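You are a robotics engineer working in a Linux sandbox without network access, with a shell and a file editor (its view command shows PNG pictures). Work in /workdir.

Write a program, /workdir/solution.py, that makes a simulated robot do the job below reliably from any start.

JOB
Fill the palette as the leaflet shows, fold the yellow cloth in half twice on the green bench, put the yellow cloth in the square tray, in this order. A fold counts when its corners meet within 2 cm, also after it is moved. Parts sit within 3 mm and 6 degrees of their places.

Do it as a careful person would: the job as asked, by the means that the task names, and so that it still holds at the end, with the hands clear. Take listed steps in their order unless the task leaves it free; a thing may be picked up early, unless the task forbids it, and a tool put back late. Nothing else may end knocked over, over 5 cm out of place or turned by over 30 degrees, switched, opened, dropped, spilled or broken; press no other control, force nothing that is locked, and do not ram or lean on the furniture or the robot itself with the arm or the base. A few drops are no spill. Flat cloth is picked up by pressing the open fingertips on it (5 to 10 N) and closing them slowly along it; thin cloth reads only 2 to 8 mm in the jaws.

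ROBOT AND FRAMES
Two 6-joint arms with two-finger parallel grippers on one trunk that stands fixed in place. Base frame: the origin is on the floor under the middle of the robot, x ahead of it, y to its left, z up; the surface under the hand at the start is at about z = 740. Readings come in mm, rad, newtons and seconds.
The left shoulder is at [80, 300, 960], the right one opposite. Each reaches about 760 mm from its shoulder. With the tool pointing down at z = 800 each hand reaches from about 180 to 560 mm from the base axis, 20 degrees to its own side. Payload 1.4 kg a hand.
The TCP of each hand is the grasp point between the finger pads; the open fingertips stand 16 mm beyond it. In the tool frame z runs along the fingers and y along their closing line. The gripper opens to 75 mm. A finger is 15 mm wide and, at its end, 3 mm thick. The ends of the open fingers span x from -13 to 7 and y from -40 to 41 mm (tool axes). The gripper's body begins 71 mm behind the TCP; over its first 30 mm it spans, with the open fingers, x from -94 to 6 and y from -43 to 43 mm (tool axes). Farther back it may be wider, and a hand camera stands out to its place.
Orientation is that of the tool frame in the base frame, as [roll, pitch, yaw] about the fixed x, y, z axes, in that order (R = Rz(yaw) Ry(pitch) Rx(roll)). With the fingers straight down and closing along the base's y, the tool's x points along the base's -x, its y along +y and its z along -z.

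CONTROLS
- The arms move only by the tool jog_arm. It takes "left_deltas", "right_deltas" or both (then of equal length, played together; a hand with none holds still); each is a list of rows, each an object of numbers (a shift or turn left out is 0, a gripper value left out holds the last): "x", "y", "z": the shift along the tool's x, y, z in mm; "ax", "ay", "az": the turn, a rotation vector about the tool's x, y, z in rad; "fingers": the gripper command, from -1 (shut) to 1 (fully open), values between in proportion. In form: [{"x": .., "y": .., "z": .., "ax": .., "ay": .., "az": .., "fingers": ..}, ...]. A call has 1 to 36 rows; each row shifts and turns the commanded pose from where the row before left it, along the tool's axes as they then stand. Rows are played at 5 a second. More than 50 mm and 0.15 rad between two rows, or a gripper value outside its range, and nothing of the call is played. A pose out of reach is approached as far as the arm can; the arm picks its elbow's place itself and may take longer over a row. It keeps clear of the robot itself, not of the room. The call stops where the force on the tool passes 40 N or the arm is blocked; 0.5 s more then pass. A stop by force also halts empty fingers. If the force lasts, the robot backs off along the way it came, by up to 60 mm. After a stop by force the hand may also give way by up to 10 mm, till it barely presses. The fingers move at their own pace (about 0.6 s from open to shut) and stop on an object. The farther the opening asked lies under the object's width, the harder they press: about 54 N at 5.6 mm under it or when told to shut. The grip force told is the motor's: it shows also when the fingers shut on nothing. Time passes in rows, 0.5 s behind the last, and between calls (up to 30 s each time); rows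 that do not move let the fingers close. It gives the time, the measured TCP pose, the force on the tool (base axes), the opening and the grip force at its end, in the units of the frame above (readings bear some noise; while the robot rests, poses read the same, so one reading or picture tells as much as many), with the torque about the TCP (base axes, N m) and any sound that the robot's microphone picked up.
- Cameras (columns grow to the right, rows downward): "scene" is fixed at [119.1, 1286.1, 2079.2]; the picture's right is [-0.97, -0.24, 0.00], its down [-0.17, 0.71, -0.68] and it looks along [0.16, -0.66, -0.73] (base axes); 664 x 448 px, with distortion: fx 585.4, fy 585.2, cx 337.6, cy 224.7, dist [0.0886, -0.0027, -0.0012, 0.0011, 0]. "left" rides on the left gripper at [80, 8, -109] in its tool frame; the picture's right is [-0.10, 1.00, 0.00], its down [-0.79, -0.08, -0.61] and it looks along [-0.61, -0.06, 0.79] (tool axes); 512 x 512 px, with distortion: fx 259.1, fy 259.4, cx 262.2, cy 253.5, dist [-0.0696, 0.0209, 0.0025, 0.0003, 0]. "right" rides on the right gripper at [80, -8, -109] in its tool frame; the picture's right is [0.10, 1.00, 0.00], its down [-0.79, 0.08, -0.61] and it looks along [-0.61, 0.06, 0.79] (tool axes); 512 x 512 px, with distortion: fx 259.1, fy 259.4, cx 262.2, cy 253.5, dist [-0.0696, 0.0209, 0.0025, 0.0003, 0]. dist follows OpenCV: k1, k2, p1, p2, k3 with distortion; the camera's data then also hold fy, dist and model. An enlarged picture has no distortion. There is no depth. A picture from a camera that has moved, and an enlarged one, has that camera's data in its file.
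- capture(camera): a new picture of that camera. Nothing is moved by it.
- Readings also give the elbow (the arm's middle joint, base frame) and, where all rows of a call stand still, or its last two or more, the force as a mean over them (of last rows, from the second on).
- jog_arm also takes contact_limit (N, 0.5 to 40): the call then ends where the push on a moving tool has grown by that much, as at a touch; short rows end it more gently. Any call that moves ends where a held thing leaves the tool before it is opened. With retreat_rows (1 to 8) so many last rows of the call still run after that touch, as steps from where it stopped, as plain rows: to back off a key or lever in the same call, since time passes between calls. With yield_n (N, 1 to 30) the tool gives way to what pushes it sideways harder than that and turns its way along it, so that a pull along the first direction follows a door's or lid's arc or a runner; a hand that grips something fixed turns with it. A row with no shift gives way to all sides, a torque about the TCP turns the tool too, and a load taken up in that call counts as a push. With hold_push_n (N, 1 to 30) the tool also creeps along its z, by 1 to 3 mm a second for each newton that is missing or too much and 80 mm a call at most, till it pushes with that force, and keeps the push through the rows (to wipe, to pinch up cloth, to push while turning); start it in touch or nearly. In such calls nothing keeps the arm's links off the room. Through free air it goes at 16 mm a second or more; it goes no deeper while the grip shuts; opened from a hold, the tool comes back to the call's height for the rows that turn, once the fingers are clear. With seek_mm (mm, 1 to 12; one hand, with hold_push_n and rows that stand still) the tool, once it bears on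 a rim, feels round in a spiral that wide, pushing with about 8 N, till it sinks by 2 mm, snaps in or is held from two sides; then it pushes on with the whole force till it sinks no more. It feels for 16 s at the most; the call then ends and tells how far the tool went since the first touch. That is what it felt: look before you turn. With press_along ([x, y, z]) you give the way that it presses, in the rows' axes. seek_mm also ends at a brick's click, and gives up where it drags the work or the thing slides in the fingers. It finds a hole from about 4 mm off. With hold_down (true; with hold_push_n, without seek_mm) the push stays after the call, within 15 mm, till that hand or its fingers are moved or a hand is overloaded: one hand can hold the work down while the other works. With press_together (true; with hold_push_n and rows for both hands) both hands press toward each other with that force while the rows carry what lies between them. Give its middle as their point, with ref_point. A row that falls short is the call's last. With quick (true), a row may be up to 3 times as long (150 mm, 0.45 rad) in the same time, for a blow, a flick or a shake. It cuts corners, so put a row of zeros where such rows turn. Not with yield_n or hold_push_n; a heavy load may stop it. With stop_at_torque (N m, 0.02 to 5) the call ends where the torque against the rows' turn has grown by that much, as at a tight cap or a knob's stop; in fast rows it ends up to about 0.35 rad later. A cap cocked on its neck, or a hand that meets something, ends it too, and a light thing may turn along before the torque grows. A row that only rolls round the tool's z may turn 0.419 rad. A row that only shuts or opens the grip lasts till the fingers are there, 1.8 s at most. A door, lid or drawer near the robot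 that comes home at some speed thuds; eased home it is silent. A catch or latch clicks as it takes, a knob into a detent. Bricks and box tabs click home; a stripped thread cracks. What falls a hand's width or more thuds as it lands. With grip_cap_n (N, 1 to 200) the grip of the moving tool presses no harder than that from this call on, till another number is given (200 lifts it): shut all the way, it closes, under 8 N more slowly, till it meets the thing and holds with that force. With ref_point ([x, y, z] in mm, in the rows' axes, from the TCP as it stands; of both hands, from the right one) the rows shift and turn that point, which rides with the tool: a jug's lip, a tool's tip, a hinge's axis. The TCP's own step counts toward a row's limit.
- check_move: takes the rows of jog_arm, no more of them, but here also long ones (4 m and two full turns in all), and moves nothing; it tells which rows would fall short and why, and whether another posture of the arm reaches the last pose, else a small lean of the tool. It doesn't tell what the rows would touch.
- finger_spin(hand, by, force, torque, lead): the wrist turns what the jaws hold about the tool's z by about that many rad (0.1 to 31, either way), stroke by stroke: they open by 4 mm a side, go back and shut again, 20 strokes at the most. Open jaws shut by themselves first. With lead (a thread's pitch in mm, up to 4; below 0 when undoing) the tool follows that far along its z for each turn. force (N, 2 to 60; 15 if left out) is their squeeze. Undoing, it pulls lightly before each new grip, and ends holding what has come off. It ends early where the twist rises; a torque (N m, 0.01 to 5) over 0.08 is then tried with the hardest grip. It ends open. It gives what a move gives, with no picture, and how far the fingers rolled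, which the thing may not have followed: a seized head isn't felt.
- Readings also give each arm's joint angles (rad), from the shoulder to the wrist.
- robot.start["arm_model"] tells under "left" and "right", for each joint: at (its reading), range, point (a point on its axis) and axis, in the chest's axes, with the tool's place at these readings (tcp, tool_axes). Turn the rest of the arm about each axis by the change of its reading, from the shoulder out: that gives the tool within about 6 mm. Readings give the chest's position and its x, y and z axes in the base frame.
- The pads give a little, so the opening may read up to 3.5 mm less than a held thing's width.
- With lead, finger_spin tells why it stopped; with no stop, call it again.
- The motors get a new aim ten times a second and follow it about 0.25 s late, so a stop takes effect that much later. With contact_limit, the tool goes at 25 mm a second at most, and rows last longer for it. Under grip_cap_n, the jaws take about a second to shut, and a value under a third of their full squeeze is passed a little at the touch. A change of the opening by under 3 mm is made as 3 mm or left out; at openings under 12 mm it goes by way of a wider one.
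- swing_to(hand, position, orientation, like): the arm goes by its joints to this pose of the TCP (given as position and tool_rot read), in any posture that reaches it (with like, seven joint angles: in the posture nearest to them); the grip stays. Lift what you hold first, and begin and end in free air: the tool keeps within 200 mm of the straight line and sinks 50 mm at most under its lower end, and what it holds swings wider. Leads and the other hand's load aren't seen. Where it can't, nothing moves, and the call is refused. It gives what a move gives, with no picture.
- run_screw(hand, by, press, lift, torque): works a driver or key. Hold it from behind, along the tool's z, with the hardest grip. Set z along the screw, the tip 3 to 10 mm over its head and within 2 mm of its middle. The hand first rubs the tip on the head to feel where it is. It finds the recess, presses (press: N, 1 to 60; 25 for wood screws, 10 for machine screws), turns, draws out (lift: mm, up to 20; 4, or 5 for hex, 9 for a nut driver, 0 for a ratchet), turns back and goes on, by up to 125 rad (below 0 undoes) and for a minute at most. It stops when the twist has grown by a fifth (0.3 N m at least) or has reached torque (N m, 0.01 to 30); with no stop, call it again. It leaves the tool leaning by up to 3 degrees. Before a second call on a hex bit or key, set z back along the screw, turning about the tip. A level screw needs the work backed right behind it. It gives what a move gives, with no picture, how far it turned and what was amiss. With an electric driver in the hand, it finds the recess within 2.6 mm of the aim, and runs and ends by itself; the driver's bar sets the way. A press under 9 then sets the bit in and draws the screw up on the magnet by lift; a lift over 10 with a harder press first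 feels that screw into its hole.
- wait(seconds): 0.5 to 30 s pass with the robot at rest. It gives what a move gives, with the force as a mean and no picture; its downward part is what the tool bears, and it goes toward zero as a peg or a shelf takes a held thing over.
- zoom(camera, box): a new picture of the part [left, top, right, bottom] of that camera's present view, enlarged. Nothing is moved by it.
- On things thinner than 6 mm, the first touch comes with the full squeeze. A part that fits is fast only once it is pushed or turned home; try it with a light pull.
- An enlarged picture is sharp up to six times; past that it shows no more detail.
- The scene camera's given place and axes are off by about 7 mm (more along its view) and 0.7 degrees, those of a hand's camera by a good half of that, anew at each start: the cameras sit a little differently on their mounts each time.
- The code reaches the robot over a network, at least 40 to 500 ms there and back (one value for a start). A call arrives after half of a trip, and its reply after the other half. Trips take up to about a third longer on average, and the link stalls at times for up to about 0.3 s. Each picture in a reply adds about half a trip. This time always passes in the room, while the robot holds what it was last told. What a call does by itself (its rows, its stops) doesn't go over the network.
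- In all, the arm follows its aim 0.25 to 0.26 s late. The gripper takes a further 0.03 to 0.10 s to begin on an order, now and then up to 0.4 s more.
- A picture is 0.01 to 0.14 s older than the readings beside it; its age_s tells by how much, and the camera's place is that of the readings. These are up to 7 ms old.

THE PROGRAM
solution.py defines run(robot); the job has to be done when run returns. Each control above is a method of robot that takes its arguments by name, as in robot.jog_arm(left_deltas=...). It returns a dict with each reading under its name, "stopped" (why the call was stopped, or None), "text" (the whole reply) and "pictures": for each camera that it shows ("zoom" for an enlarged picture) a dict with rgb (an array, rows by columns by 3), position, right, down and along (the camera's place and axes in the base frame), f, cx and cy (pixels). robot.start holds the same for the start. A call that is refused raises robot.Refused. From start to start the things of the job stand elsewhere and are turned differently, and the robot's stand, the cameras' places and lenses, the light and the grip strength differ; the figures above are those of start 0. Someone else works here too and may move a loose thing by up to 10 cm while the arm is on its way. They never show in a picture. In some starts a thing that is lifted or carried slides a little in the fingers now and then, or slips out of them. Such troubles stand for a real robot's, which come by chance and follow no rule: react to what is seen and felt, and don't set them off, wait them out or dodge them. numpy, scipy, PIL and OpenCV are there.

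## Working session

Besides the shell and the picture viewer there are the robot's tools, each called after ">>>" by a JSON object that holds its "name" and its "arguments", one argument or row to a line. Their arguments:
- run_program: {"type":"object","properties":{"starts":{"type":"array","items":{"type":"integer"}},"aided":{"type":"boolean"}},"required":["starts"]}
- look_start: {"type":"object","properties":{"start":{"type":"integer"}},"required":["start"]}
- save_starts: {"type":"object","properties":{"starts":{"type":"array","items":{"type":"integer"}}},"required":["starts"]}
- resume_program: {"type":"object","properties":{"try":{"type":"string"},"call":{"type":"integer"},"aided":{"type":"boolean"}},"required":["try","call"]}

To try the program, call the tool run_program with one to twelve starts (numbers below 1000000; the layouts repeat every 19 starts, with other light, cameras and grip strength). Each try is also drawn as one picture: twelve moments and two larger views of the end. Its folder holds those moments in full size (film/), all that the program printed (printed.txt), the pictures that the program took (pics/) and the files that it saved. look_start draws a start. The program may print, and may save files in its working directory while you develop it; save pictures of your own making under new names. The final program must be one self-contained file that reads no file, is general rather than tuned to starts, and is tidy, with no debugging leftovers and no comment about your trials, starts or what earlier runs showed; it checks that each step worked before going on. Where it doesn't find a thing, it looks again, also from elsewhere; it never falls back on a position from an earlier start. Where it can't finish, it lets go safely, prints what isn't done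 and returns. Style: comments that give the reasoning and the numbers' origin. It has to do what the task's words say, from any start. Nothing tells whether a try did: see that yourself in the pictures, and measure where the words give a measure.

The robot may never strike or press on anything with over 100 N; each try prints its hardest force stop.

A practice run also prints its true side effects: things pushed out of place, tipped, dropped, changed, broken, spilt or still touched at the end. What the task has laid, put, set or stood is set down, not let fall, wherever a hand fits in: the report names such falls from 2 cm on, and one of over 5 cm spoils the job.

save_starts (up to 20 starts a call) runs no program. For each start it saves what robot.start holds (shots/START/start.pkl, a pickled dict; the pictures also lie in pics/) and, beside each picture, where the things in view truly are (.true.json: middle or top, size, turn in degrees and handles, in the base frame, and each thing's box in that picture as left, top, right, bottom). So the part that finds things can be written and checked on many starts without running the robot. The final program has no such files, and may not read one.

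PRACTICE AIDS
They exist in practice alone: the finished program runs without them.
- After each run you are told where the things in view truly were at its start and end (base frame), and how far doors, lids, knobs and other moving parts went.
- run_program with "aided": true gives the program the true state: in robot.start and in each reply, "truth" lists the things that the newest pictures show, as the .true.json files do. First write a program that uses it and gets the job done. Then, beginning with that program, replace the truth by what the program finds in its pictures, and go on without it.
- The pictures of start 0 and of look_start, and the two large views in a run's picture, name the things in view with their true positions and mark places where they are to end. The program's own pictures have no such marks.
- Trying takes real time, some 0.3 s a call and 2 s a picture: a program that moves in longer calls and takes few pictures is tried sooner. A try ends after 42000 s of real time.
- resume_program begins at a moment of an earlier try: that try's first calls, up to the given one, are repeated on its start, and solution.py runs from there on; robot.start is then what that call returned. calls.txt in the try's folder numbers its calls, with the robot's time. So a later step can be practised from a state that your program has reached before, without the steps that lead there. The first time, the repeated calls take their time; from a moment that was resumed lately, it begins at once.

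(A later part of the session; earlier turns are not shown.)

View /workdir/runs/035_start6/film.png

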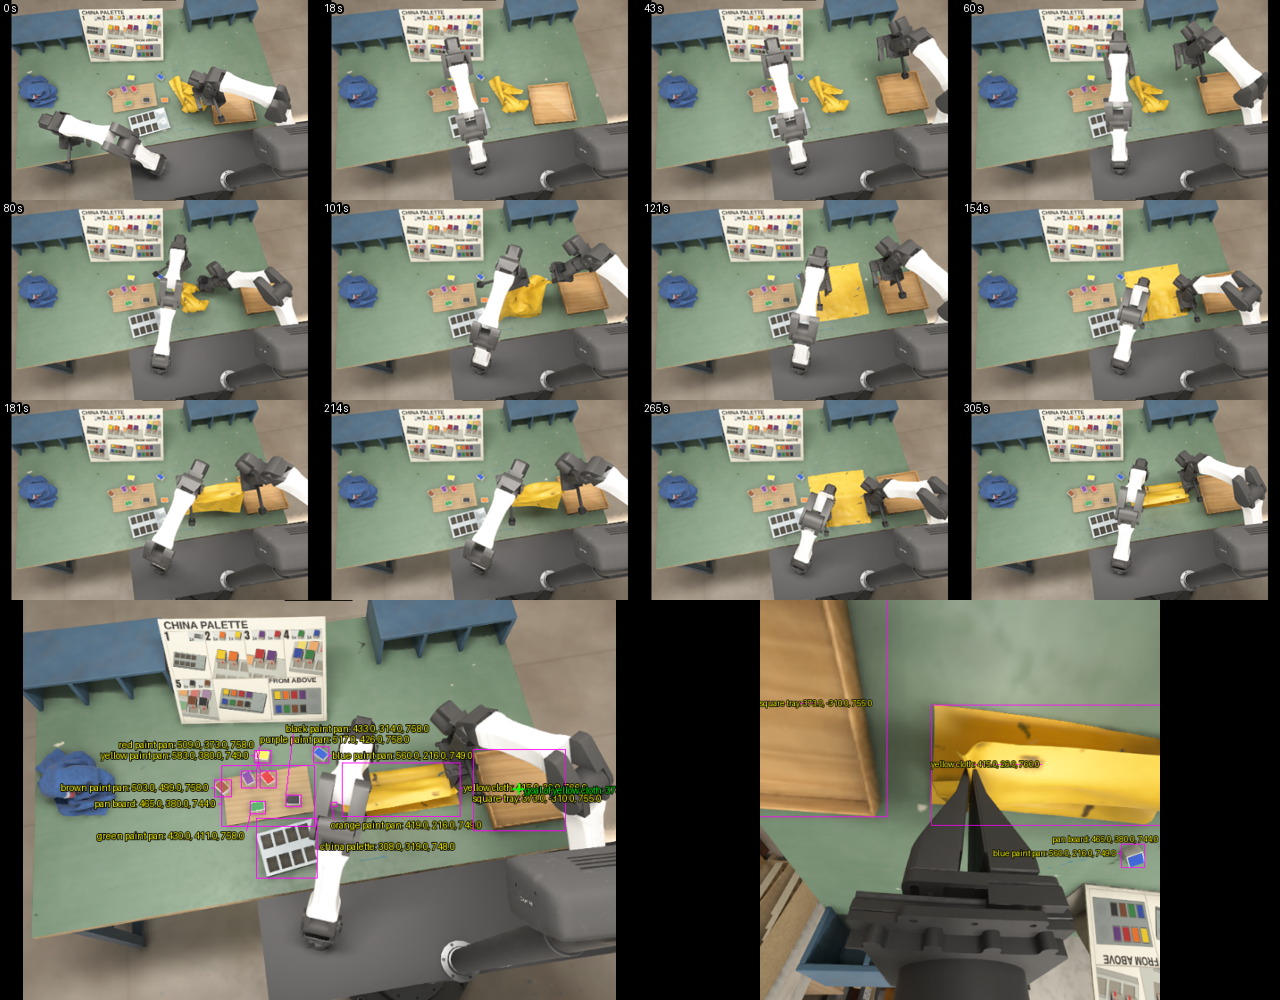

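View /workdir/v/a.png

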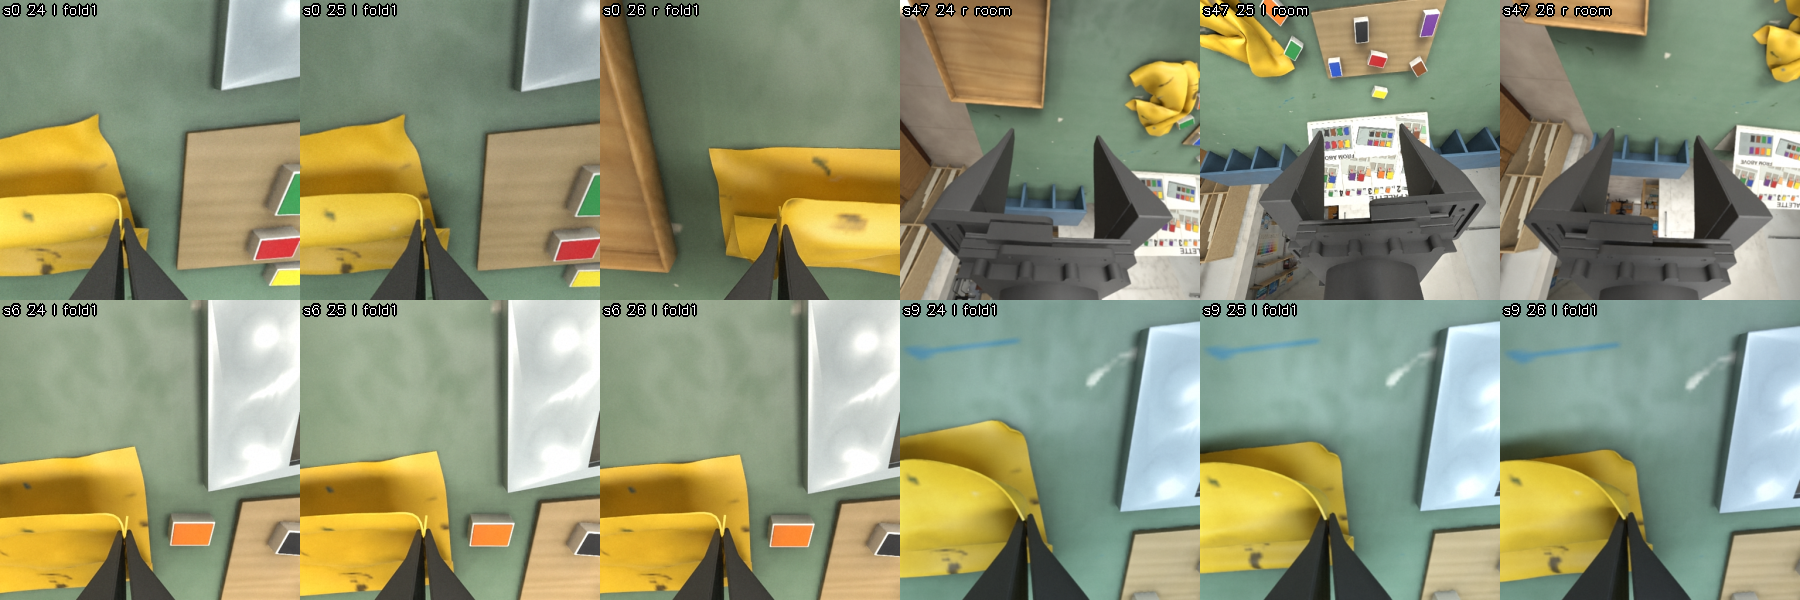

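```bash
cd /workdir && for s in 0 2 6 7 9 19 21 25 28 38 40 47; do echo == $s; grep "^  pinch\|^  hang\|^  half\|^  back\|^PAIR\|TROUBLE\|^SEEN" runs/035_start$s/notes.txt | awk '/^  back/{n++; if(n>1)next} {print}' | cut -c1-130 | head -16 | grep -v "^PAIR"; done
```

```text
== 0
SEEN [[321, 6, 741], [405, -57, 741], [456, -59, 741], [457, 156, 741]] d [ 51 105 150 202 215 219] 0.27 791.0
  pinch right slid [-0.7  2.6 -1.1] w 2.1 2.1 lean 0.35 yaw 94 held [13.1  0.2 10.8]
  pinch left slid [ 7.5 -6.6  3.7] w 2.4 2.4 lean 0.28 yaw -39 held [11.1  1.4 17.6]
  hang [[263, 184, 776], [298, -109, 776], [305, -132, 1056], [305, 180, 1048]] d [275 281 295 312 397 424] 0.1 1060.0
  half 149 154
SEEN [[271, 196, 742], [273, -113, 741], [580, -120, 747], [582, 181, 745]] d [301 307 309 311 427 442] 0.97 752.0
  pinch left slid [ 2.  -7.4  2.9] w 2.1 2.1 lean 0.0 yaw 0 held [ 4.1  0.  -2.7]
  pinch right slid [-0.7 10.3 -1.5] w 2.4 2.4 lean 0.0 yaw 0 held [17.4 -2.6 13.1]
  hang [[274, 155, 1069], [266, -94, 1050], [279, -157, 824], [315, 146, 784]] d [235 250 288 308 362 397] 0.21 1079.0
  half 129 134
  back L1 [327, 146, 748] 2-1 [44, 11, 92] | L4 [364, -160, 742] 3-4 [-5, 61, 83] d [103, 103] top 840.0 log 24
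SEEN [[263, 185, 751], [240, -115, 741], [500, -163, 742], [540, 145, 746]] d [264 280 301 311 397 421] 0.85 766.0
  pinch left slid [ 0.6 -6.4  2.7] w 2.4 2.4 lean 0.0 yaw -5 held [27.2  4.6 13.7]
== 2
SEEN [[369, 46, 741], [443, -25, 741], [477, -25, 741], [461, 190, 741]] d [ 34 103 129 171 216 216] 0.28 801.0
  pinch right slid [13.5 18.   2.4] w 3.8 3.8 lean 0.35 yaw 59 held [  0.5 -12.8  20.1]
  pinch left slid [15.2 -4.2  2.8] w 2.3 2.3 lean 0.07 yaw -118 held [21.  -5.4 14.3]
  hang [[549, -41, 887], [543, -108, 1046], [590, -2, 957], [534, 176, 1044]] d [ 90 146 173 206 268 284] 0.23 1092.0
  half 136 154
SEEN [[360, -21, 741], [327, -129, 741], [418, -22, 741], [276, 163, 741]] d [ 58 113 140 202 233 296] 0.37 798.0
  pinch left slid [ 3.4 -4.6  5.5] w 2.3 2.3 lean 0.28 yaw -34 held [20.6  3.3 12.9]
  pinch right slid [-1.3  1.1  1.3] w 2.1 2.1 lean 0.35 yaw 119 held [23.4 -0.7  9.4]
  hang [[315, 179, 768], [329, -116, 768], [334, -118, 1051], [340, 174, 1052]] d [283 285 292 295 406 411] 0.08 1068.0
  half 128 131
SEEN [[296, 186, 749], [290, -116, 741], [603, -120, 741], [601, 188, 741]] d [302 305 308 313 434 435] 0.96 762.0
  pinch left slid [ 0.1 -4.6  3.3] w 1.9 1.9 lean 0.0 yaw -1 held [21.1  1.6  5.9]
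  pinch right slid [ 3.  9. -0.] w 2.3 2.3 lean 0.0 yaw -1 held [19.6 -9.2 16.4]
== 6
SEEN [[336, 107, 741], [390, 15, 741], [444, -7, 741], [530, 174, 741]] d [ 58 107 157 200 205 212] 0.25 796.0
  pinch right slid [ 4.5  7.3 -1.7] w 1.8 1.8 lean 0.63 yaw 74 held [12.6 -2.3  7.1]
  pinch left slid [ 0.  -1.9  2.6] w 1.8 1.8 lean 0.14 yaw -63 held [  9.4  -1.5 -10.1]
  hang [[301, 184, 772], [357, -104, 771], [337, -125, 1055], [331, 170, 1079]] d [285 293 296 309 413 421] 0.09 1079.0
  half 138 154
SEEN [[291, 196, 741], [289, -113, 741], [596, -127, 746], [606, 180, 741]] d [307 307 309 315 432 444] 0.99 746.0
  pinch left slid [ 2.7 -6.6  2.6] w 2.2 2.2 lean 0.0 yaw -1 held [18.7  0.8 10.3]
  pinch right slid [-0.5  8.  -1.8] w 2.4 2.4 lean 0.0 yaw -1 held [18.  -2.1 12.2]
  hang [[263, 156, 1054], [261, -96, 1050], [277, -142, 816], [316, 163, 804]] d [239 252 256 308 361 382] 0.2 1077.0
  half 130 134
  back L1 [343, 169, 741] 2-1 [13, -9, 87] | L4 [347, -139, 741] 3-4 [11, 41, 87] d [88, 97] top 840.0 log 24
SEEN [[254, 181, 741], [245, -119, 741], [551, -145, 744], [566, 168, 741]] d [300 307 312 313 431 441] 0.98 754.0
  pinch left slid [-0.1 -7.7  2.5] w 2.6 2.4 lean 0.0 yaw -3 held [19.7  1.9 18.7]
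== 7
SEEN [[338, 48, 741], [375, -58, 741], [427, -63, 742], [515, 122, 741]] d [ 52 112 142 192 205 228] 0.28 802.0
  pinch right slid [6.4 4.2 0.6] w 2.2 2.2 lean 0.63 yaw 55 held [ 8.5 -1.  11.8]
  pinch left slid [ 3.9 -3.5  2.4] w 2.2 2.2 lean 0.14 yaw -63 held [20.8  0.6 13.4]
  hang [[294, 167, 771], [386, -84, 790], [329, -104, 1057], [334, 165, 1052]] d [268 269 274 284 365 396] 0.11 1069.0
  half 123 154
SEEN [[289, 189, 741], [321, -110, 741], [592, -109, 741], [598, 163, 741]] d [271 272 301 310 389 425] 0.84 769.0
  pinch left slid [ 3.1 -9.9  3.1] w 2.0 2.0 lean 0.0 yaw 6 held [18.8  2.3 10.8]
  pinch right slid [ 1.9  7.4 -0.1] w 2.2 2.2 lean 0.0 yaw 6 held [19.4 -8.7 15.7]
  hang [[263, 162, 1051], [258, -105, 1046], [303, -166, 827], [345, 127, 774]] d [232 267 291 301 368 399] 0.24 1070.0
  half 132 134
  back L1 [311, 109, 759] 2-1 [43, 53, 68] | L4 [382, -183, 746] 3-4 [-28, 77, 77] d [96, 112] top 837.0 log 24
SEEN [[250, 180, 741], [254, -120, 741], [506, -144, 742], [560, 158, 741]] d [253 300 307 311 413 413] 0.88 775.0
  pinch left slid [ 1.3 -6.7  3.2] w 2.2 2.2 lean 0.0 yaw 1 held [17.4 16.  19.1]
== 9
SEEN [[364, 108, 741], [425, 18, 741], [474, 13, 741], [548, 186, 743]] d [ 49 109 145 188 200 208] 0.24 791.0
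  pinch right slid [5.9 6.5 2.6] w 1.9 1.9 lean 0.63 yaw 77 held [14.  -2.2  9.5]
  pinch left slid [ 6.9 -3.7  4.3] w 2.2 1.9 lean 0.35 yaw -73 held [15.4  0.9 13.2]
  hang [[306, 156, 751], [386, -124, 792], [341, -126, 1054], [338, 172, 1051]] d [266 294 298 302 396 415] 0.1 1073.0
  half 137 154
SEEN [[277, 176, 741], [322, -125, 741], [566, -127, 744], [589, 174, 741]] d [244 302 304 312 401 419] 0.87 773.0
  pinch left slid [ 1.9 -6.6  3.6] w 2.2 2.2 lean 0.0 yaw 8 held [10.2 -0.6  3.1]
  pinch right slid [0.6 8.  0.8] w 2.5 2.2 lean 0.0 yaw 8 held [19.5 -1.9 16.2]
  hang [[270, 155, 1062], [264, -104, 1047], [279, -135, 817], [324, 161, 808]] d [233 260 260 300 362 380] 0.22 1072.0
  half 131 134
  back L1 [340, 152, 750] 2-1 [25, 9, 86] | L4 [357, -152, 743] 3-4 [-3, 47, 78] d [90, 91] top 836.0 log 24
SEEN [[245, 175, 744], [268, -130, 741], [492, -143, 743], [511, 155, 741]] d [224 267 299 306 375 403] 0.79 779.0
  pinch left slid [ 1.6 -6.8  3.9] w 2.8 2.5 lean 0.0 yaw 4 held [20.4  0.1 15.6]
== 19
SEEN [[321, 6, 741], [405, -57, 741], [456, -59, 741], [457, 156, 741]] d [ 51 105 150 202 215 219] 0.27 791.0
  pinch right slid [ 0.3  3.  -1.2] w 2.0 2.0 lean 0.35 yaw 95 held [14.4 -1.2  9.8]
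  pinch left slid [ 8.4 -4.4  4.3] w 2.5 2.5 lean 0.28 yaw -39 held [11.2  0.4 18.1]
  hang [[288, 161, 752], [312, -121, 785], [304, -115, 1056], [303, 161, 1050]] d [271 276 285 298 387 411] 0.09 1065.0
  half 132 154
SEEN [[241, 178, 741], [280, -131, 741], [584, -99, 752], [551, 176, 741]] d [277 306 310 311 409 441] 0.95 757.0
  pinch left slid [  3.5 -12.6   3.4] w 2.2 2.2 lean 0.0 yaw 7 held [-6.2 -1.9 -4. ]
  pinch right slid [ 0.9  8.5 -0.6] w 2.5 2.5 lean 0.0 yaw 7 held [19.9 -4.4 14.1]
  hang [[283, 156, 1074], [265, -100, 1049], [282, -133, 817], [305, 165, 811]] d [235 258 264 299 358 387] 0.22 1076.0
  half 131 134
  back L1 [369, 164, 751] 2-1 [13, -7, 91] | L4 [368, -139, 743] 3-4 [-13, 37, 84] d [92, 93] top 842.0 log 24
SEEN [[275, 166, 766], [242, -116, 741], [466, -135, 741], [495, 159, 741]] d [222 225 285 295 357 374] 0.78 771.0
  pinch left slid [ 5.3 -8.7  1.2] w 2.0 2.0 lean 0.0 yaw 1 held [ 16.9   0.9 -11.3]
== 21
SEEN [[369, 46, 741], [443, -25, 741], [477, -25, 741], [461, 190, 741]] d [ 34 103 129 171 216 216] 0.28 801.0
  pinch right slid [15.4  8.1  0.6] w 4.2 3.9 lean 0.28 yaw 54 held [-21.2  -3.7  25.9]
  pinch left slid [13.6 -4.7  2.9] w 2.3 2.3 lean 0.07 yaw -118 held [22.7 -0.3 15.3]
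  hang [[526, -52, 885], [535, -93, 1033], [574, 9, 957], [534, 182, 1046]] d [106 133 154 199 275 284] 0.21 1096.0
  half 143 154
SEEN [[401, -44, 741], [317, -95, 743], [389, 4, 742], [258, 156, 741]] d [ 49  98 122 201 246 258] 0.33 791.0
  pinch left slid [ 3.8 -0.5  5.9] w 1.8 1.8 lean 0.07 yaw -112 held [-11.4  70.6  23.3]
  pinch right slid [3.7 9.5 3.2] w 2.3 2.3 lean 0.56 yaw 93 held [-13.9  -6.4  28. ]
  hang [[377, -13, 776], [349, -95, 1057], [371, 125, 987], [384, 204, 919]] d [105 232 252 260 294 331] 0.16 1073.0
  half 135 136
SEEN [[330, -28, 741], [589, -91, 741], [566, 115, 741], [530, 172, 741]] d [ 67 207 267 270 276 283] 0.59 783.0
  pinch right slid [ 6.6  1.  -3.9] w 1.0 1.0 lean 0.49 yaw 11 held [ 37.5 -16.   -7.3]
  pinch right slid [ 2.8 -0.9 -3.8] w 1.8 1.8 lean 0.49 yaw 11 held [ 32.8 -15.1  -4.8]
== 25
SEEN [[336, 107, 741], [390, 15, 741], [444, -7, 741], [530, 174, 741]] d [ 58 107 157 200 205 212] 0.25 796.0
  pinch right slid [ 3.1  6.6 -1.5] w 1.9 1.9 lean 0.63 yaw 73 held [12.3 -2.4  7.7]
  pinch left slid [ 2.8 -1.5  3.6] w 1.9 1.9 lean 0.07 yaw -63 held [19.4  2.2 -7. ]
  hang [[309, 167, 757], [369, -114, 780], [337, -116, 1058], [326, 173, 1068]] d [280 288 289 312 409 414] 0.1 1076.0
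  half 134 154
SEEN [[294, 195, 741], [298, -114, 741], [594, -98, 746], [609, 167, 741]] d [265 296 309 316 419 419] 0.92 774.0
  pinch left slid [ 2.3 -6.   4. ] w 2.2 2.2 lean 0.0 yaw 0 held [18.2  0.2  9.2]
  pinch right slid [ 0.3  8.4 -2.2] w 2.2 2.2 lean 0.0 yaw 0 held [ 17.2 -11.3  14. ]
  hang [[262, 157, 1055], [263, -107, 1051], [251, -137, 823], [311, 162, 806]] d [230 254 264 305 367 375] 0.21 1078.0
  half 132 134
  back L1 [345, 169, 741] 2-1 [12, -10, 88] | L4 [349, -139, 745] 3-4 [10, 30, 81] d [89, 87] top 839.0 log 39
SEEN [[255, 180, 741], [252, -119, 741], [541, -152, 741], [566, 161, 741]] d [291 299 312 314 421 438] 0.94 765.0
  pinch left slid [ 1.2 -7.8  4.3] w 2.6 2.6 lean 0.0 yaw -1 held [20.7 -1.  16.3]
== 28
SEEN [[364, 108, 741], [425, 18, 741], [474, 13, 741], [548, 186, 743]] d [ 49 109 145 188 200 208] 0.24 791.0
  pinch right slid [3.4 3.5 2. ] w 2.6 2.6 lean 0.63 yaw 78 held [15.  -1.2  8.3]
  pinch left slid [ 4.7 -3.2  5.2] w 2.0 2.0 lean 0.35 yaw -74 held [15.5 10.3  6.5]
  hang [[324, 172, 747], [318, -109, 769], [338, -128, 1053], [351, 165, 1042]] d [282 285 293 296 388 429] 0.09 1062.0
  half 137 154
SEEN [[271, 191, 741], [296, -120, 741], [596, -113, 752], [587, 189, 741]] d [300 302 312 316 424 445] 0.97 756.0
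  pinch left slid [ 2.5 -7.   4.5] w 2.0 1.8 lean 0.0 yaw 4 held [18.2 -0.6 18.4]
  pinch right slid [1.7 5.  0.7] w 2.4 2.4 lean 0.0 yaw 4 held [ 18.5 -10.3  16.4]
  hang [[264, 156, 1044], [265, -111, 1047], [264, -173, 823], [301, 117, 754]] d [232 267 295 300 373 396] 0.17 1071.0
  half 130 134
  back L1 [292, 109, 759] 2-1 [66, 50, 61] | L4 [365, -185, 743] 3-4 [-8, 77, 79] d [103, 111] top 837.0 log 24
SEEN [[261, 180, 741], [245, -126, 741], [474, -152, 741], [573, 135, 741]] d [230 304 306 315 394 419] 0.9 769.0
  pinch left slid [-0.1 -6.1  4.4] w 2.2 2.2 lean 0.0 yaw -4 held [19.2  8.3 20.5]
== 38
SEEN [[321, 6, 741], [405, -57, 741], [456, -59, 741], [457, 156, 741]] d [ 51 105 150 202 215 219] 0.27 791.0
  pinch right slid [ 0.6  2.5 -0.5] w 2.2 2.2 lean 0.35 yaw 93 held [13.6 -0.6 10.9]
  pinch left slid [ 5.5 -4.4  4.9] w 2.0 2.0 lean 0.28 yaw -38 held [ 5.7 16.9 16.1]
  hang [[275, 158, 756], [310, -122, 788], [301, -116, 1056], [317, 162, 1064]] d [268 279 284 311 396 407] 0.1 1065.0
  half 135 154
SEEN [[247, 185, 742], [273, -125, 741], [578, -100, 746], [532, 124, 741]] d [229 291 306 311 359 437] 0.91 763.0
  pinch left slid [ 1.5 -7.2  4.2] w 1.8 1.6 lean 0.0 yaw 4 held [16.7  0.8  8.8]
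  pinch right slid [1.1 8.5 0. ] w 2.4 2.4 lean 0.0 yaw 4 held [18.1 -2.4 11.9]
  hang [[265, 158, 1053], [262, -100, 1051], [274, -138, 813], [280, 166, 805]] d [241 249 258 304 363 381] 0.23 1073.0
  half 132 134
  back L1 [352, 168, 748] 2-1 [7, -5, 79] | L4 [349, -141, 742] 3-4 [11, 36, 85] d [79, 93] top 839.0 log 39
SEEN [[261, 172, 749], [249, -120, 741], [514, -143, 743], [503, 160, 741]] d [242 266 292 303 378 404] 0.8 772.0
  pinch left slid [ 0.2 -6.9  4.2] w 2.4 2.4 lean 0.0 yaw -3 held [21.5  2.2 18.1]
== 40
SEEN [[369, 46, 741], [443, -25, 741], [477, -25, 741], [461, 190, 741]] d [ 34 103 129 171 216 216] 0.28 801.0
  pinch right slid [14.3  4.6  2. ] w 3.8 3.8 lean 0.21 yaw 60 held [-27.4 -19.9  25. ]
  pinch left slid [15.  -4.6  2.2] w 1.7 1.7 lean 0.07 yaw -118 held [17.5  2.2  0.4]
  hang [[544, -45, 888], [555, -89, 1047], [576, 15, 954], [532, 183, 1064]] d [ 95 141 165 206 273 288] 0.21 1092.0
  half 144 154
SEEN [[403, -53, 749], [324, -101, 741], [414, -16, 741], [257, 187, 742]] d [ 39  93 124 257 281 296] 0.35 794.0
  pinch right slid [11.7 16.9  3. ] w 2.9 2.9 lean 0.63 yaw 71 held [-19.6  -3.9  23.9]
  pinch left slid [-1.5 -1.   6.2] w 2.4 2.4 lean 0.49 yaw -145 held [19.6  1.6 -1.9]
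  hang [[393, 39, 818], [342, -71, 1061], [338, 161, 1065], [339, 174, 781]] d [150 232 272 281 284 372] 0.09 1080.0
  half 118 154
SEEN [[338, 52, 741], [605, -85, 741], [619, 161, 745], [309, 180, 751]] d [132 246 300 301 311 397] 0.75 769.0
  pinch left slid [ 8.5 -2.   3.2] w 1.7 1.7 lean 0.14 yaw -93 held [26.4 -1.8 -0.2]
  pinch right slid [15.  15.1  3.9] w 3.1 2.9 lean 0.49 yaw 90 held [-43.6 -13.6  46.9]
== 47
SEEN [[364, 108, 741], [425, 18, 741], [474, 13, 741], [548, 186, 743]] d [ 49 109 145 188 200 208] 0.24 791.0
  pinch right slid [3.2 5.1 1.9] w 2.3 2.3 lean 0.63 yaw 76 held [16.2 -1.5  7.3]
  pinch left slid [ 8.1 -5.2  3.5] w 2.6 2.6 lean 0.35 yaw -74 held [16.3  0.5  8.6]
  hang [[320, 184, 773], [360, -110, 778], [340, -128, 1053], [339, 173, 1056]] d [276 284 297 301 397 420] 0.09 1071.0
  half 136 154
SEEN [[303, 192, 741], [314, -116, 741], [621, -115, 750], [549, 166, 763]] d [248 290 307 308 368 442] 0.89 770.0
  pinch left slid [ 2.5 -4.2  3.1] w 0.0 0.0 lean 0.0 yaw 2 held [22.1 42.3 25.7]
  pinch left slid [ 2.7 -5.2  2.9] w 2.3 2.1 lean 0.0 yaw 2 held [18.1  9.7 17.8]
  pinch right slid [1.1 4.3 0.2] w 2.9 2.6 lean 0.0 yaw 2 held [16.7 -1.8 17.1]
  hang [[267, 160, 1045], [268, -96, 1050], [283, -133, 812], [310, 170, 809]] d [240 241 256 304 361 375] 0.2 1071.0
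  half 126 134
  back L1 [350, 167, 757] 2-1 [5, -7, 62] | L4 [356, -138, 741] 3-4 [5, 44, 82] d [63, 93] top 838.0 log 40
```

```bash
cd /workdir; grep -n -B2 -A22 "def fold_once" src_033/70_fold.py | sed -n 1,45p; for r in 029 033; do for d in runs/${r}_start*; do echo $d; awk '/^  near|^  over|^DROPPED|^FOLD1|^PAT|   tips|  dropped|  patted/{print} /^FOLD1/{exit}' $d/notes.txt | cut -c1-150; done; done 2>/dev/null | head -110
```

```text
275-        return corners if abs(norm(line) - SIDE) < 16 and max(corner[2] for corner in corners.values()) < BENCH + 25 else None
276-
277:    def fold_once(self):
278-        """Hangs the cloth from its near edge, lays the lower half on the bench and the upper half onto it; tells whether it could."""
279-        rig, hem = self.rig, self.hem + 8
280-        wavy = max(0, SIDE - norm(self.holds[rig.left].end.point - self.holds[rig.right].end.point))
281-        half = self.hang(hem + 10, (self.span() + wavy) / 2 + 2)
282-        for _ in range(3):
283-            corners = self.lay_hem(half)
284-            if corners:
285-                break
286-            self.carry(half, (hem + 130, 200), (hem + 10, SIDE + 20), (hem + 10, SIDE + 5), step=35)
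287-            rig.wait(1.0)
288-        else:
289-            self.lay_out(half, -1)
290-            return False
291-
292-        def over(corners, ahead, up):
293-            along = heading(corners[rig.left] - corners[rig.right]) - np.pi / 2
294-            middle = at_height(sum(corners.values()) / 2, BENCH + up) + level(along) * ahead
295-            apart = min(half, norm(corners[rig.left] - corners[rig.right]) / 2 - ASIDE + 3)
296-            return {arm: self.holding(arm, middle + level(along + np.pi / 2) * arm.side * apart, along) for arm in rig.arms}
297-
298-        rig.move_both({arm: [T] for arm, T in over(corners, TAB + 18, 32).items()}, step=14)
299-        last = self.sight_hem(corners, 26)
runs/029_start0
  near [[351, 27, 810], [349, -273, 809], [309, -276, 741], [322, 29, 741]] d [ 75  79 300 305 311 314] 0.45 827.0
  near [[359, 29, 811], [353, -270, 811], [292, -277, 741], [335, 23, 741]] d [ 74  93 299 302 303 321] 0.44 828.0
  over [[325, 25, 757], [308, -269, 755], [291, -277, 741], [336, 26, 741]] d [ 19  23 294 297 304 306] 0.44 771.0
   tips [array([321.9,   2.9, 754.1]), array([ 314.8, -244.7,  752.6])]
FOLD1 [[302, 24, 760], [297, -270, 745], [291, -277, 741], [337, 25, 741]] d [ 10  40 294 298 302 305] 0.46 767.0
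runs/029_start10
  near [[358, 169, 801], [360, -140, 808], [301, -141, 743], [304, 163, 750]] d [ 75  88 304 309 314 320] 0.5 825.0
  over [[317, 159, 751], [316, -144, 755], [293, -147, 744], [302, 161, 748]] d [ 15  26 303 305 307 308] 0.48 771.0
   tips [array([327.7, 136. , 754.8]), array([ 324.6, -120.9,  754.5])]
FOLD1 [[310, 162, 746], [309, -147, 748], [292, -147, 743], [301, 162, 749]] d [  9  18 309 309 309 310] 0.49 762.0
runs/029_start13
  near [[365, 194, 828], [363, -97, 809], [305, -98, 745], [309, 209, 752]] d [ 86  96 292 307 309 316] 0.5 828.0
  over [[324, 199, 773], [322, -95, 754], [305, -99, 745], [309, 209, 753]] d [ 20  27 295 300 304 308] 0.47 773.0
   tips [array([330.4, 182.6, 753.3]), array([328.6, -74.2, 754.2])]
FOLD1 [[313, 211, 765], [306, -91, 746], [305, -100, 746], [306, 211, 750]] d [  9  17 302 303 311 312] 0.5 765.0
runs/029_start14
  near [[359, 186, 827], [355, -102, 808], [293, -106, 741], [303, 200, 755]] d [ 91  92 289 306 311 311] 0.51 827.0
  over [[325, 181, 774], [307, -107, 752], [284, -111, 741], [303, 199, 755]] d [ 26  34 289 297 306 311] 0.51 774.0
   tips [array([326.7, 175.3, 753.5]), array([314.5, -84.3, 752.9])]
FOLD1 [[310, 196, 758], [295, -102, 748], [285, -110, 741], [299, 199, 753]] d [ 12  15 299 301 307 310] 0.51 760.0
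runs/029_start16
  near [[360, 170, 804], [369, -143, 808], [302, -145, 741], [311, 141, 753]] d [ 76  95 286 295 313 326] 0.49 822.0
  near [[370, 170, 804], [377, -143, 806], [308, -145, 741], [315, 154, 741]] d [ 85  95 299 310 313 327] 0.5 821.0
  over [[328, 155, 749], [325, -146, 752], [304, -146, 741], [310, 157, 744]] d [ 19  24 301 302 303 303] 0.5 769.0
   tips [array([334.6, 128.8, 754.5]), array([ 329.1, -120.4,  754.4])]
FOLD1 [[325, 160, 748], [313, -146, 745], [304, -146, 741], [310, 161, 742]] d [ 10  16 306 307 307 307] 0.5 762.0
runs/029_start17
runs/029_start2
  near [[365, 170, 810], [355, -135, 807], [278, -135, 741], [316, 164, 750]] d [ 78 101 302 305 307 325] 0.49 823.0
  over [[336, 165, 759], [292, -136, 752], [271, -140, 741], [306, 166, 751]] d [ 24  31 302 304 308 312] 0.5 768.0
   tips [array([331.1, 136.2, 755.1]), array([ 301.7, -115.9,  753.2])]
FOLD1 [[320, 166, 743], [289, -135, 747], [269, -139, 741], [306, 167, 751]] d [ 16  21 303 303 308 309] 0.5 765.0
runs/029_start21
  near [[353, 175, 805], [340, -137, 811], [283, -143, 741], [287, 160, 756]] d [ 84  90 303 307 312 332] 0.51 826.0
  over [[309, 165, 750], [296, -143, 754], [274, -149, 741], [287, 158, 757]] d [ 24  26 301 308 308 316] 0.51 769.0
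   tips [array([306.8, 134.7, 752.8]), array([ 303.6, -122.1,  755. ])]
FOLD1 [[293, 165, 750], [282, -145, 746], [273, -149, 741], [285, 160, 755]] d [ 11  11 305 310 310 315] 0.51 762.0
runs/029_start28
  near [[362, 166, 814], [352, -139, 806], [293, -152, 741], [304, 152, 759]] d [ 81  89 299 305 305 333] 0.49 824.0
  over [[331, 150, 757], [303, -156, 751], [278, -161, 741], [306, 145, 759]] d [ 26  27 301 307 308 316] 0.5 768.0
   tips [array([328.9, 129.4, 753.7]), array([ 311.3, -134.4,  753.7])]
FOLD1 [[315, 148, 763], [290, -153, 746], [278, -161, 741], [306, 147, 757]] d [ 11  15 301 303 310 312] 0.51 763.0
runs/029_start3
runs/029_start7
  near [[376, 96, 817], [356, -203, 806], [294, -209, 746], [315, 92, 758]] d [ 85  86 300 302 302 324] 0.5 826.0
  over [[347, 90, 761], [308, -209, 752], [289, -210, 745], [320, 93, 759]] d [ 20  27 302 302 305 306] 0.5 771.0
   tips [array([337.4,  68. , 753.4]), array([ 318.7, -190.3,  753.4])]
FOLD1 [[321, 89, 760], [301, -211, 744], [288, -210, 746], [312, 96, 755]] d [ 12  13 301 301 307 307] 0.51 760.0
runs/029_start9
  near [[344, 172, 812], [332, -136, 806], [273, -146, 741], [284, 159, 757]] d [ 82  88 303 306 308 333] 0.5 824.0
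  over [[299, 162, 756], [286, -145, 752], [264, -150, 741], [289, 157, 758]] d [ 11  25 302 307 308 314] 0.5 769.0
   tips [array([307.2, 136.9, 753.6]), array([ 293. , -122.7,  754.1])]
FOLD1 [[287, 161, 756], [275, -143, 745], [264, -150, 741], [284, 161, 754]] d [  4  14 304 304 312 312] 0.5 760.0
runs/033_start0
  near [[353, 170, 826], [343, -124, 807], [279, -128, 741], [318, 175, 741]] d [ 92  92 295 305 307 319] 0.43 826.0
  over [[318, 164, 771], [282, -130, 754], [261, -133, 741], [309, 175, 741]] d [ 25  33 297 304 306 312] 0.46 772.0
   tips [array([315.7, 152.4, 755.2]), array([ 291.8, -106. ,  754. ])]
FOLD1 [[290, 174, 751], [267, -129, 745], [260, -132, 742], [306, 176, 741]] d [  8  19 304 308 308 311] 0.48 760.0
runs/033_start10
  near [[358, 187, 805], [348, -125, 810], [289, -132, 741], [299, 167, 759]] d [ 77  91 300 300 312 333] 0.5 825.0
  over [[321, 173, 750], [294, -139, 755], [272, -142, 741], [301, 160, 761]] d [ 26  26 299 304 313 319] 0.5 770.0
   tips [array([319.7, 146.3, 752.6]), array([ 304.1, -114.7,  754.6])]
FOLD1 [[308, 172, 748], [288, -138, 749], [269, -140, 741], [299, 162, 760]] d [ 18  21 300 304 311 315] 0.5 763.0
runs/033_start12
runs/033_start14
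  near [[375, 207, 814], [359, -97, 806], [287, -93, 741], [327, 200, 751]] d [ 80  97 296 304 305 321] 0.46 821.0
  near [[383, 207, 816], [366, -97, 807], [296, -98, 741], [322, 201, 748]] d [ 92  96 300 305 307 326] 0.46 823.0
  over [[339, 204, 762], [299, -101, 752], [279, -104, 741], [326, 195, 756]] d [ 17  23 297 303 308 314] 0.45 783.0
   tips [array([331.9, 170.5, 754.3]), array([307.2, -79.7, 753.8])]
FOLD1 [[333, 207, 752], [294, -99, 746], [279, -104, 741], [325, 198, 753]] d [ 12  17 299 306 309 316] 0.47 782.0
runs/033_start19
  near [[357, 185, 802], [350, -126, 808], [292, -134, 741], [299, 167, 741]] d [ 86  89 301 305 311 331] 0.49 824.0
  over [[312, 166, 748], [297, -139, 754], [276, -139, 742], [299, 169, 741]] d [ 15  24 305 307 308 309] 0.49 772.0
   tips [array([309.7, 141.1, 754.8]), array([ 303.7, -113.4,  754.5])]
FOLD1 [[291, 168, 751], [290, -140, 747], [275, -139, 741], [299, 170, 741]] d [ 13  16 308 308 310 310] 0.51 762.0
runs/033_start2
  near [[356, 181, 811], [349, -122, 807], [287, -123, 741], [303, 170, 762]] d [ 73  91 294 299 303 319] 0.5 822.0
  near [[370, 180, 812], [361, -122, 807], [305, -128, 746], [309, 170, 762]] d [ 80  83 298 300 302 322] 0.49 821.0
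  over [[328, 174, 758], [312, -128, 754], [293, -133, 746], [308, 168, 761]] d [ 21  21 296 302 302 309] 0.49 768.0
   tips [array([327.3, 153.6, 753.4]), array([ 320. , -105.4,  754.5])]
FOLD1 [[316, 178, 752], [310, -127, 751], [292, -133, 744], [303, 173, 757]] d [ 15  20 300 305 306 312] 0.5 766.0
runs/033_start21
  near [[345, 187, 804], [339, -123, 807], [285, -133, 741], [290, 169, 760]] d [ 73  86 300 303 310 332] 0.52 822.0
  over [[310, 177, 750], [291, -134, 754], [271, -140, 744], [290, 165, 760]] d [ 23  25 299 306 312 319] 0.5 768.0
   tips [array([310.1, 150.8, 753.5]), array([ 299.3, -113.1,  754.1])]
FOLD1 [[298, 176, 747], [288, -134, 748], [269, -139, 741], [289, 167, 759]] d [ 17  21 301 307 310 316] 0.5 763.0
runs/033_start28
  near [[355, 187, 803], [347, -125, 805], [289, -134, 741], [286, 176, 741]] d [ 87  93 310 312 314 334] 0.52 821.0
  over [[300, 173, 747], [290, -137, 753], [267, -144, 741], [275, 171, 741]] d [ 26  27 309 310 315 319] 0.5 769.0
   tips [array([299.6, 147.6, 753.8]), array([ 297.6, -114.8,  754.4])]
FOLD1 [[288, 172, 745], [278, -137, 747], [267, -144, 741], [275, 171, 742]] d [ 13  14 308 309 315 317] 0.51 759.0
runs/033_start4
  near [[370, 105, 821], [361, -179, 807], [297, -184, 747], [316, 119, 741]] d [ 88  98 284 304 307 309] 0.5 827.0
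  over [[329, 99, 768], [304, -185, 753], [283, -187, 748], [301, 116, 741]] d [ 22  42 285 290 301 304] 0.5 773.0
   tips [array([328.3,  89.9, 754.1]), array([ 314.6, -163.1,  754.8])]
FOLD1 [[316, 111, 769], [287, -184, 748], [282, -187, 747], [301, 120, 741]] d [  6  33 297 301 304 308] 0.51 769.0
runs/033_start6
  near [[358, 178, 807], [353, -124, 810], [285, -134, 741], [332, 168, 741]] d [ 72  97 301 302 306 327] 0.48 825.0
  over [[319, 167, 752], [292, -136, 755], [267, -138, 741], [340, 164, 741]] d [ 24  29 304 304 310 311] 0.47 770.0
   tips [array([318.5, 149.1, 754.3]), array([ 298.9, -109.9,  754.4])]
FOLD1 [[291, 171, 749], [276, -130, 746], [267, -137, 741], [341, 163, 741]] d [ 12  51 300 301 309 309] 0.49 765.0
runs/033_start7
runs/033_start9
  near [[340, 188, 806], [335, -124, 806], [281, -134, 741], [291, 174, 741]] d [ 83  85 308 308 312 334] 0.45 822.0
  over [[295, 177, 748], [288, -135, 752], [268, -139, 741], [291, 174, 741]] d [  9  23 309 312 314 317] 0.48 769.0
   tips [array([296.2, 150.7, 752.7]), array([ 294.2, -111.6,  753.3])]
FOLD1 [[281, 175, 746], [283, -136, 744], [267, -139, 741], [295, 174, 741]] d [ 15  17 310 311 314 314] 0.49 760.0
```

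```bash
cd /workdir; ls; wc -l src/*.py exp/common.py exp/e21.py exp/e20.py exp/dev.py exp/cl.py; cat mk.sh
```

```text
__pycache__
cal
exp
mk.sh
pics
runs
shots
solution.py
src
src_028
src_029
src_033
src_034
start0
v
   355 src/10_base.py
   163 src/20_view.py
   246 src/30_calib.py
   219 src/35_bench.py
   225 src/40_pans.py
   317 src/45_fill.py
    49 src/50_tray.py
   188 src/60_clothsee.py
   457 src/70_fold.py
    47 exp/common.py
    56 exp/e21.py
    75 exp/e20.py
    79 exp/dev.py
    28 exp/cl.py
  2504 total
#!/bin/sh
# dev build: sources + dev helpers + experiment
cd /workdir; cat src/[1-8]*.py exp/dev.py exp/cl.py "$@" > solution.py; python3 exp/names.py solution.py
```

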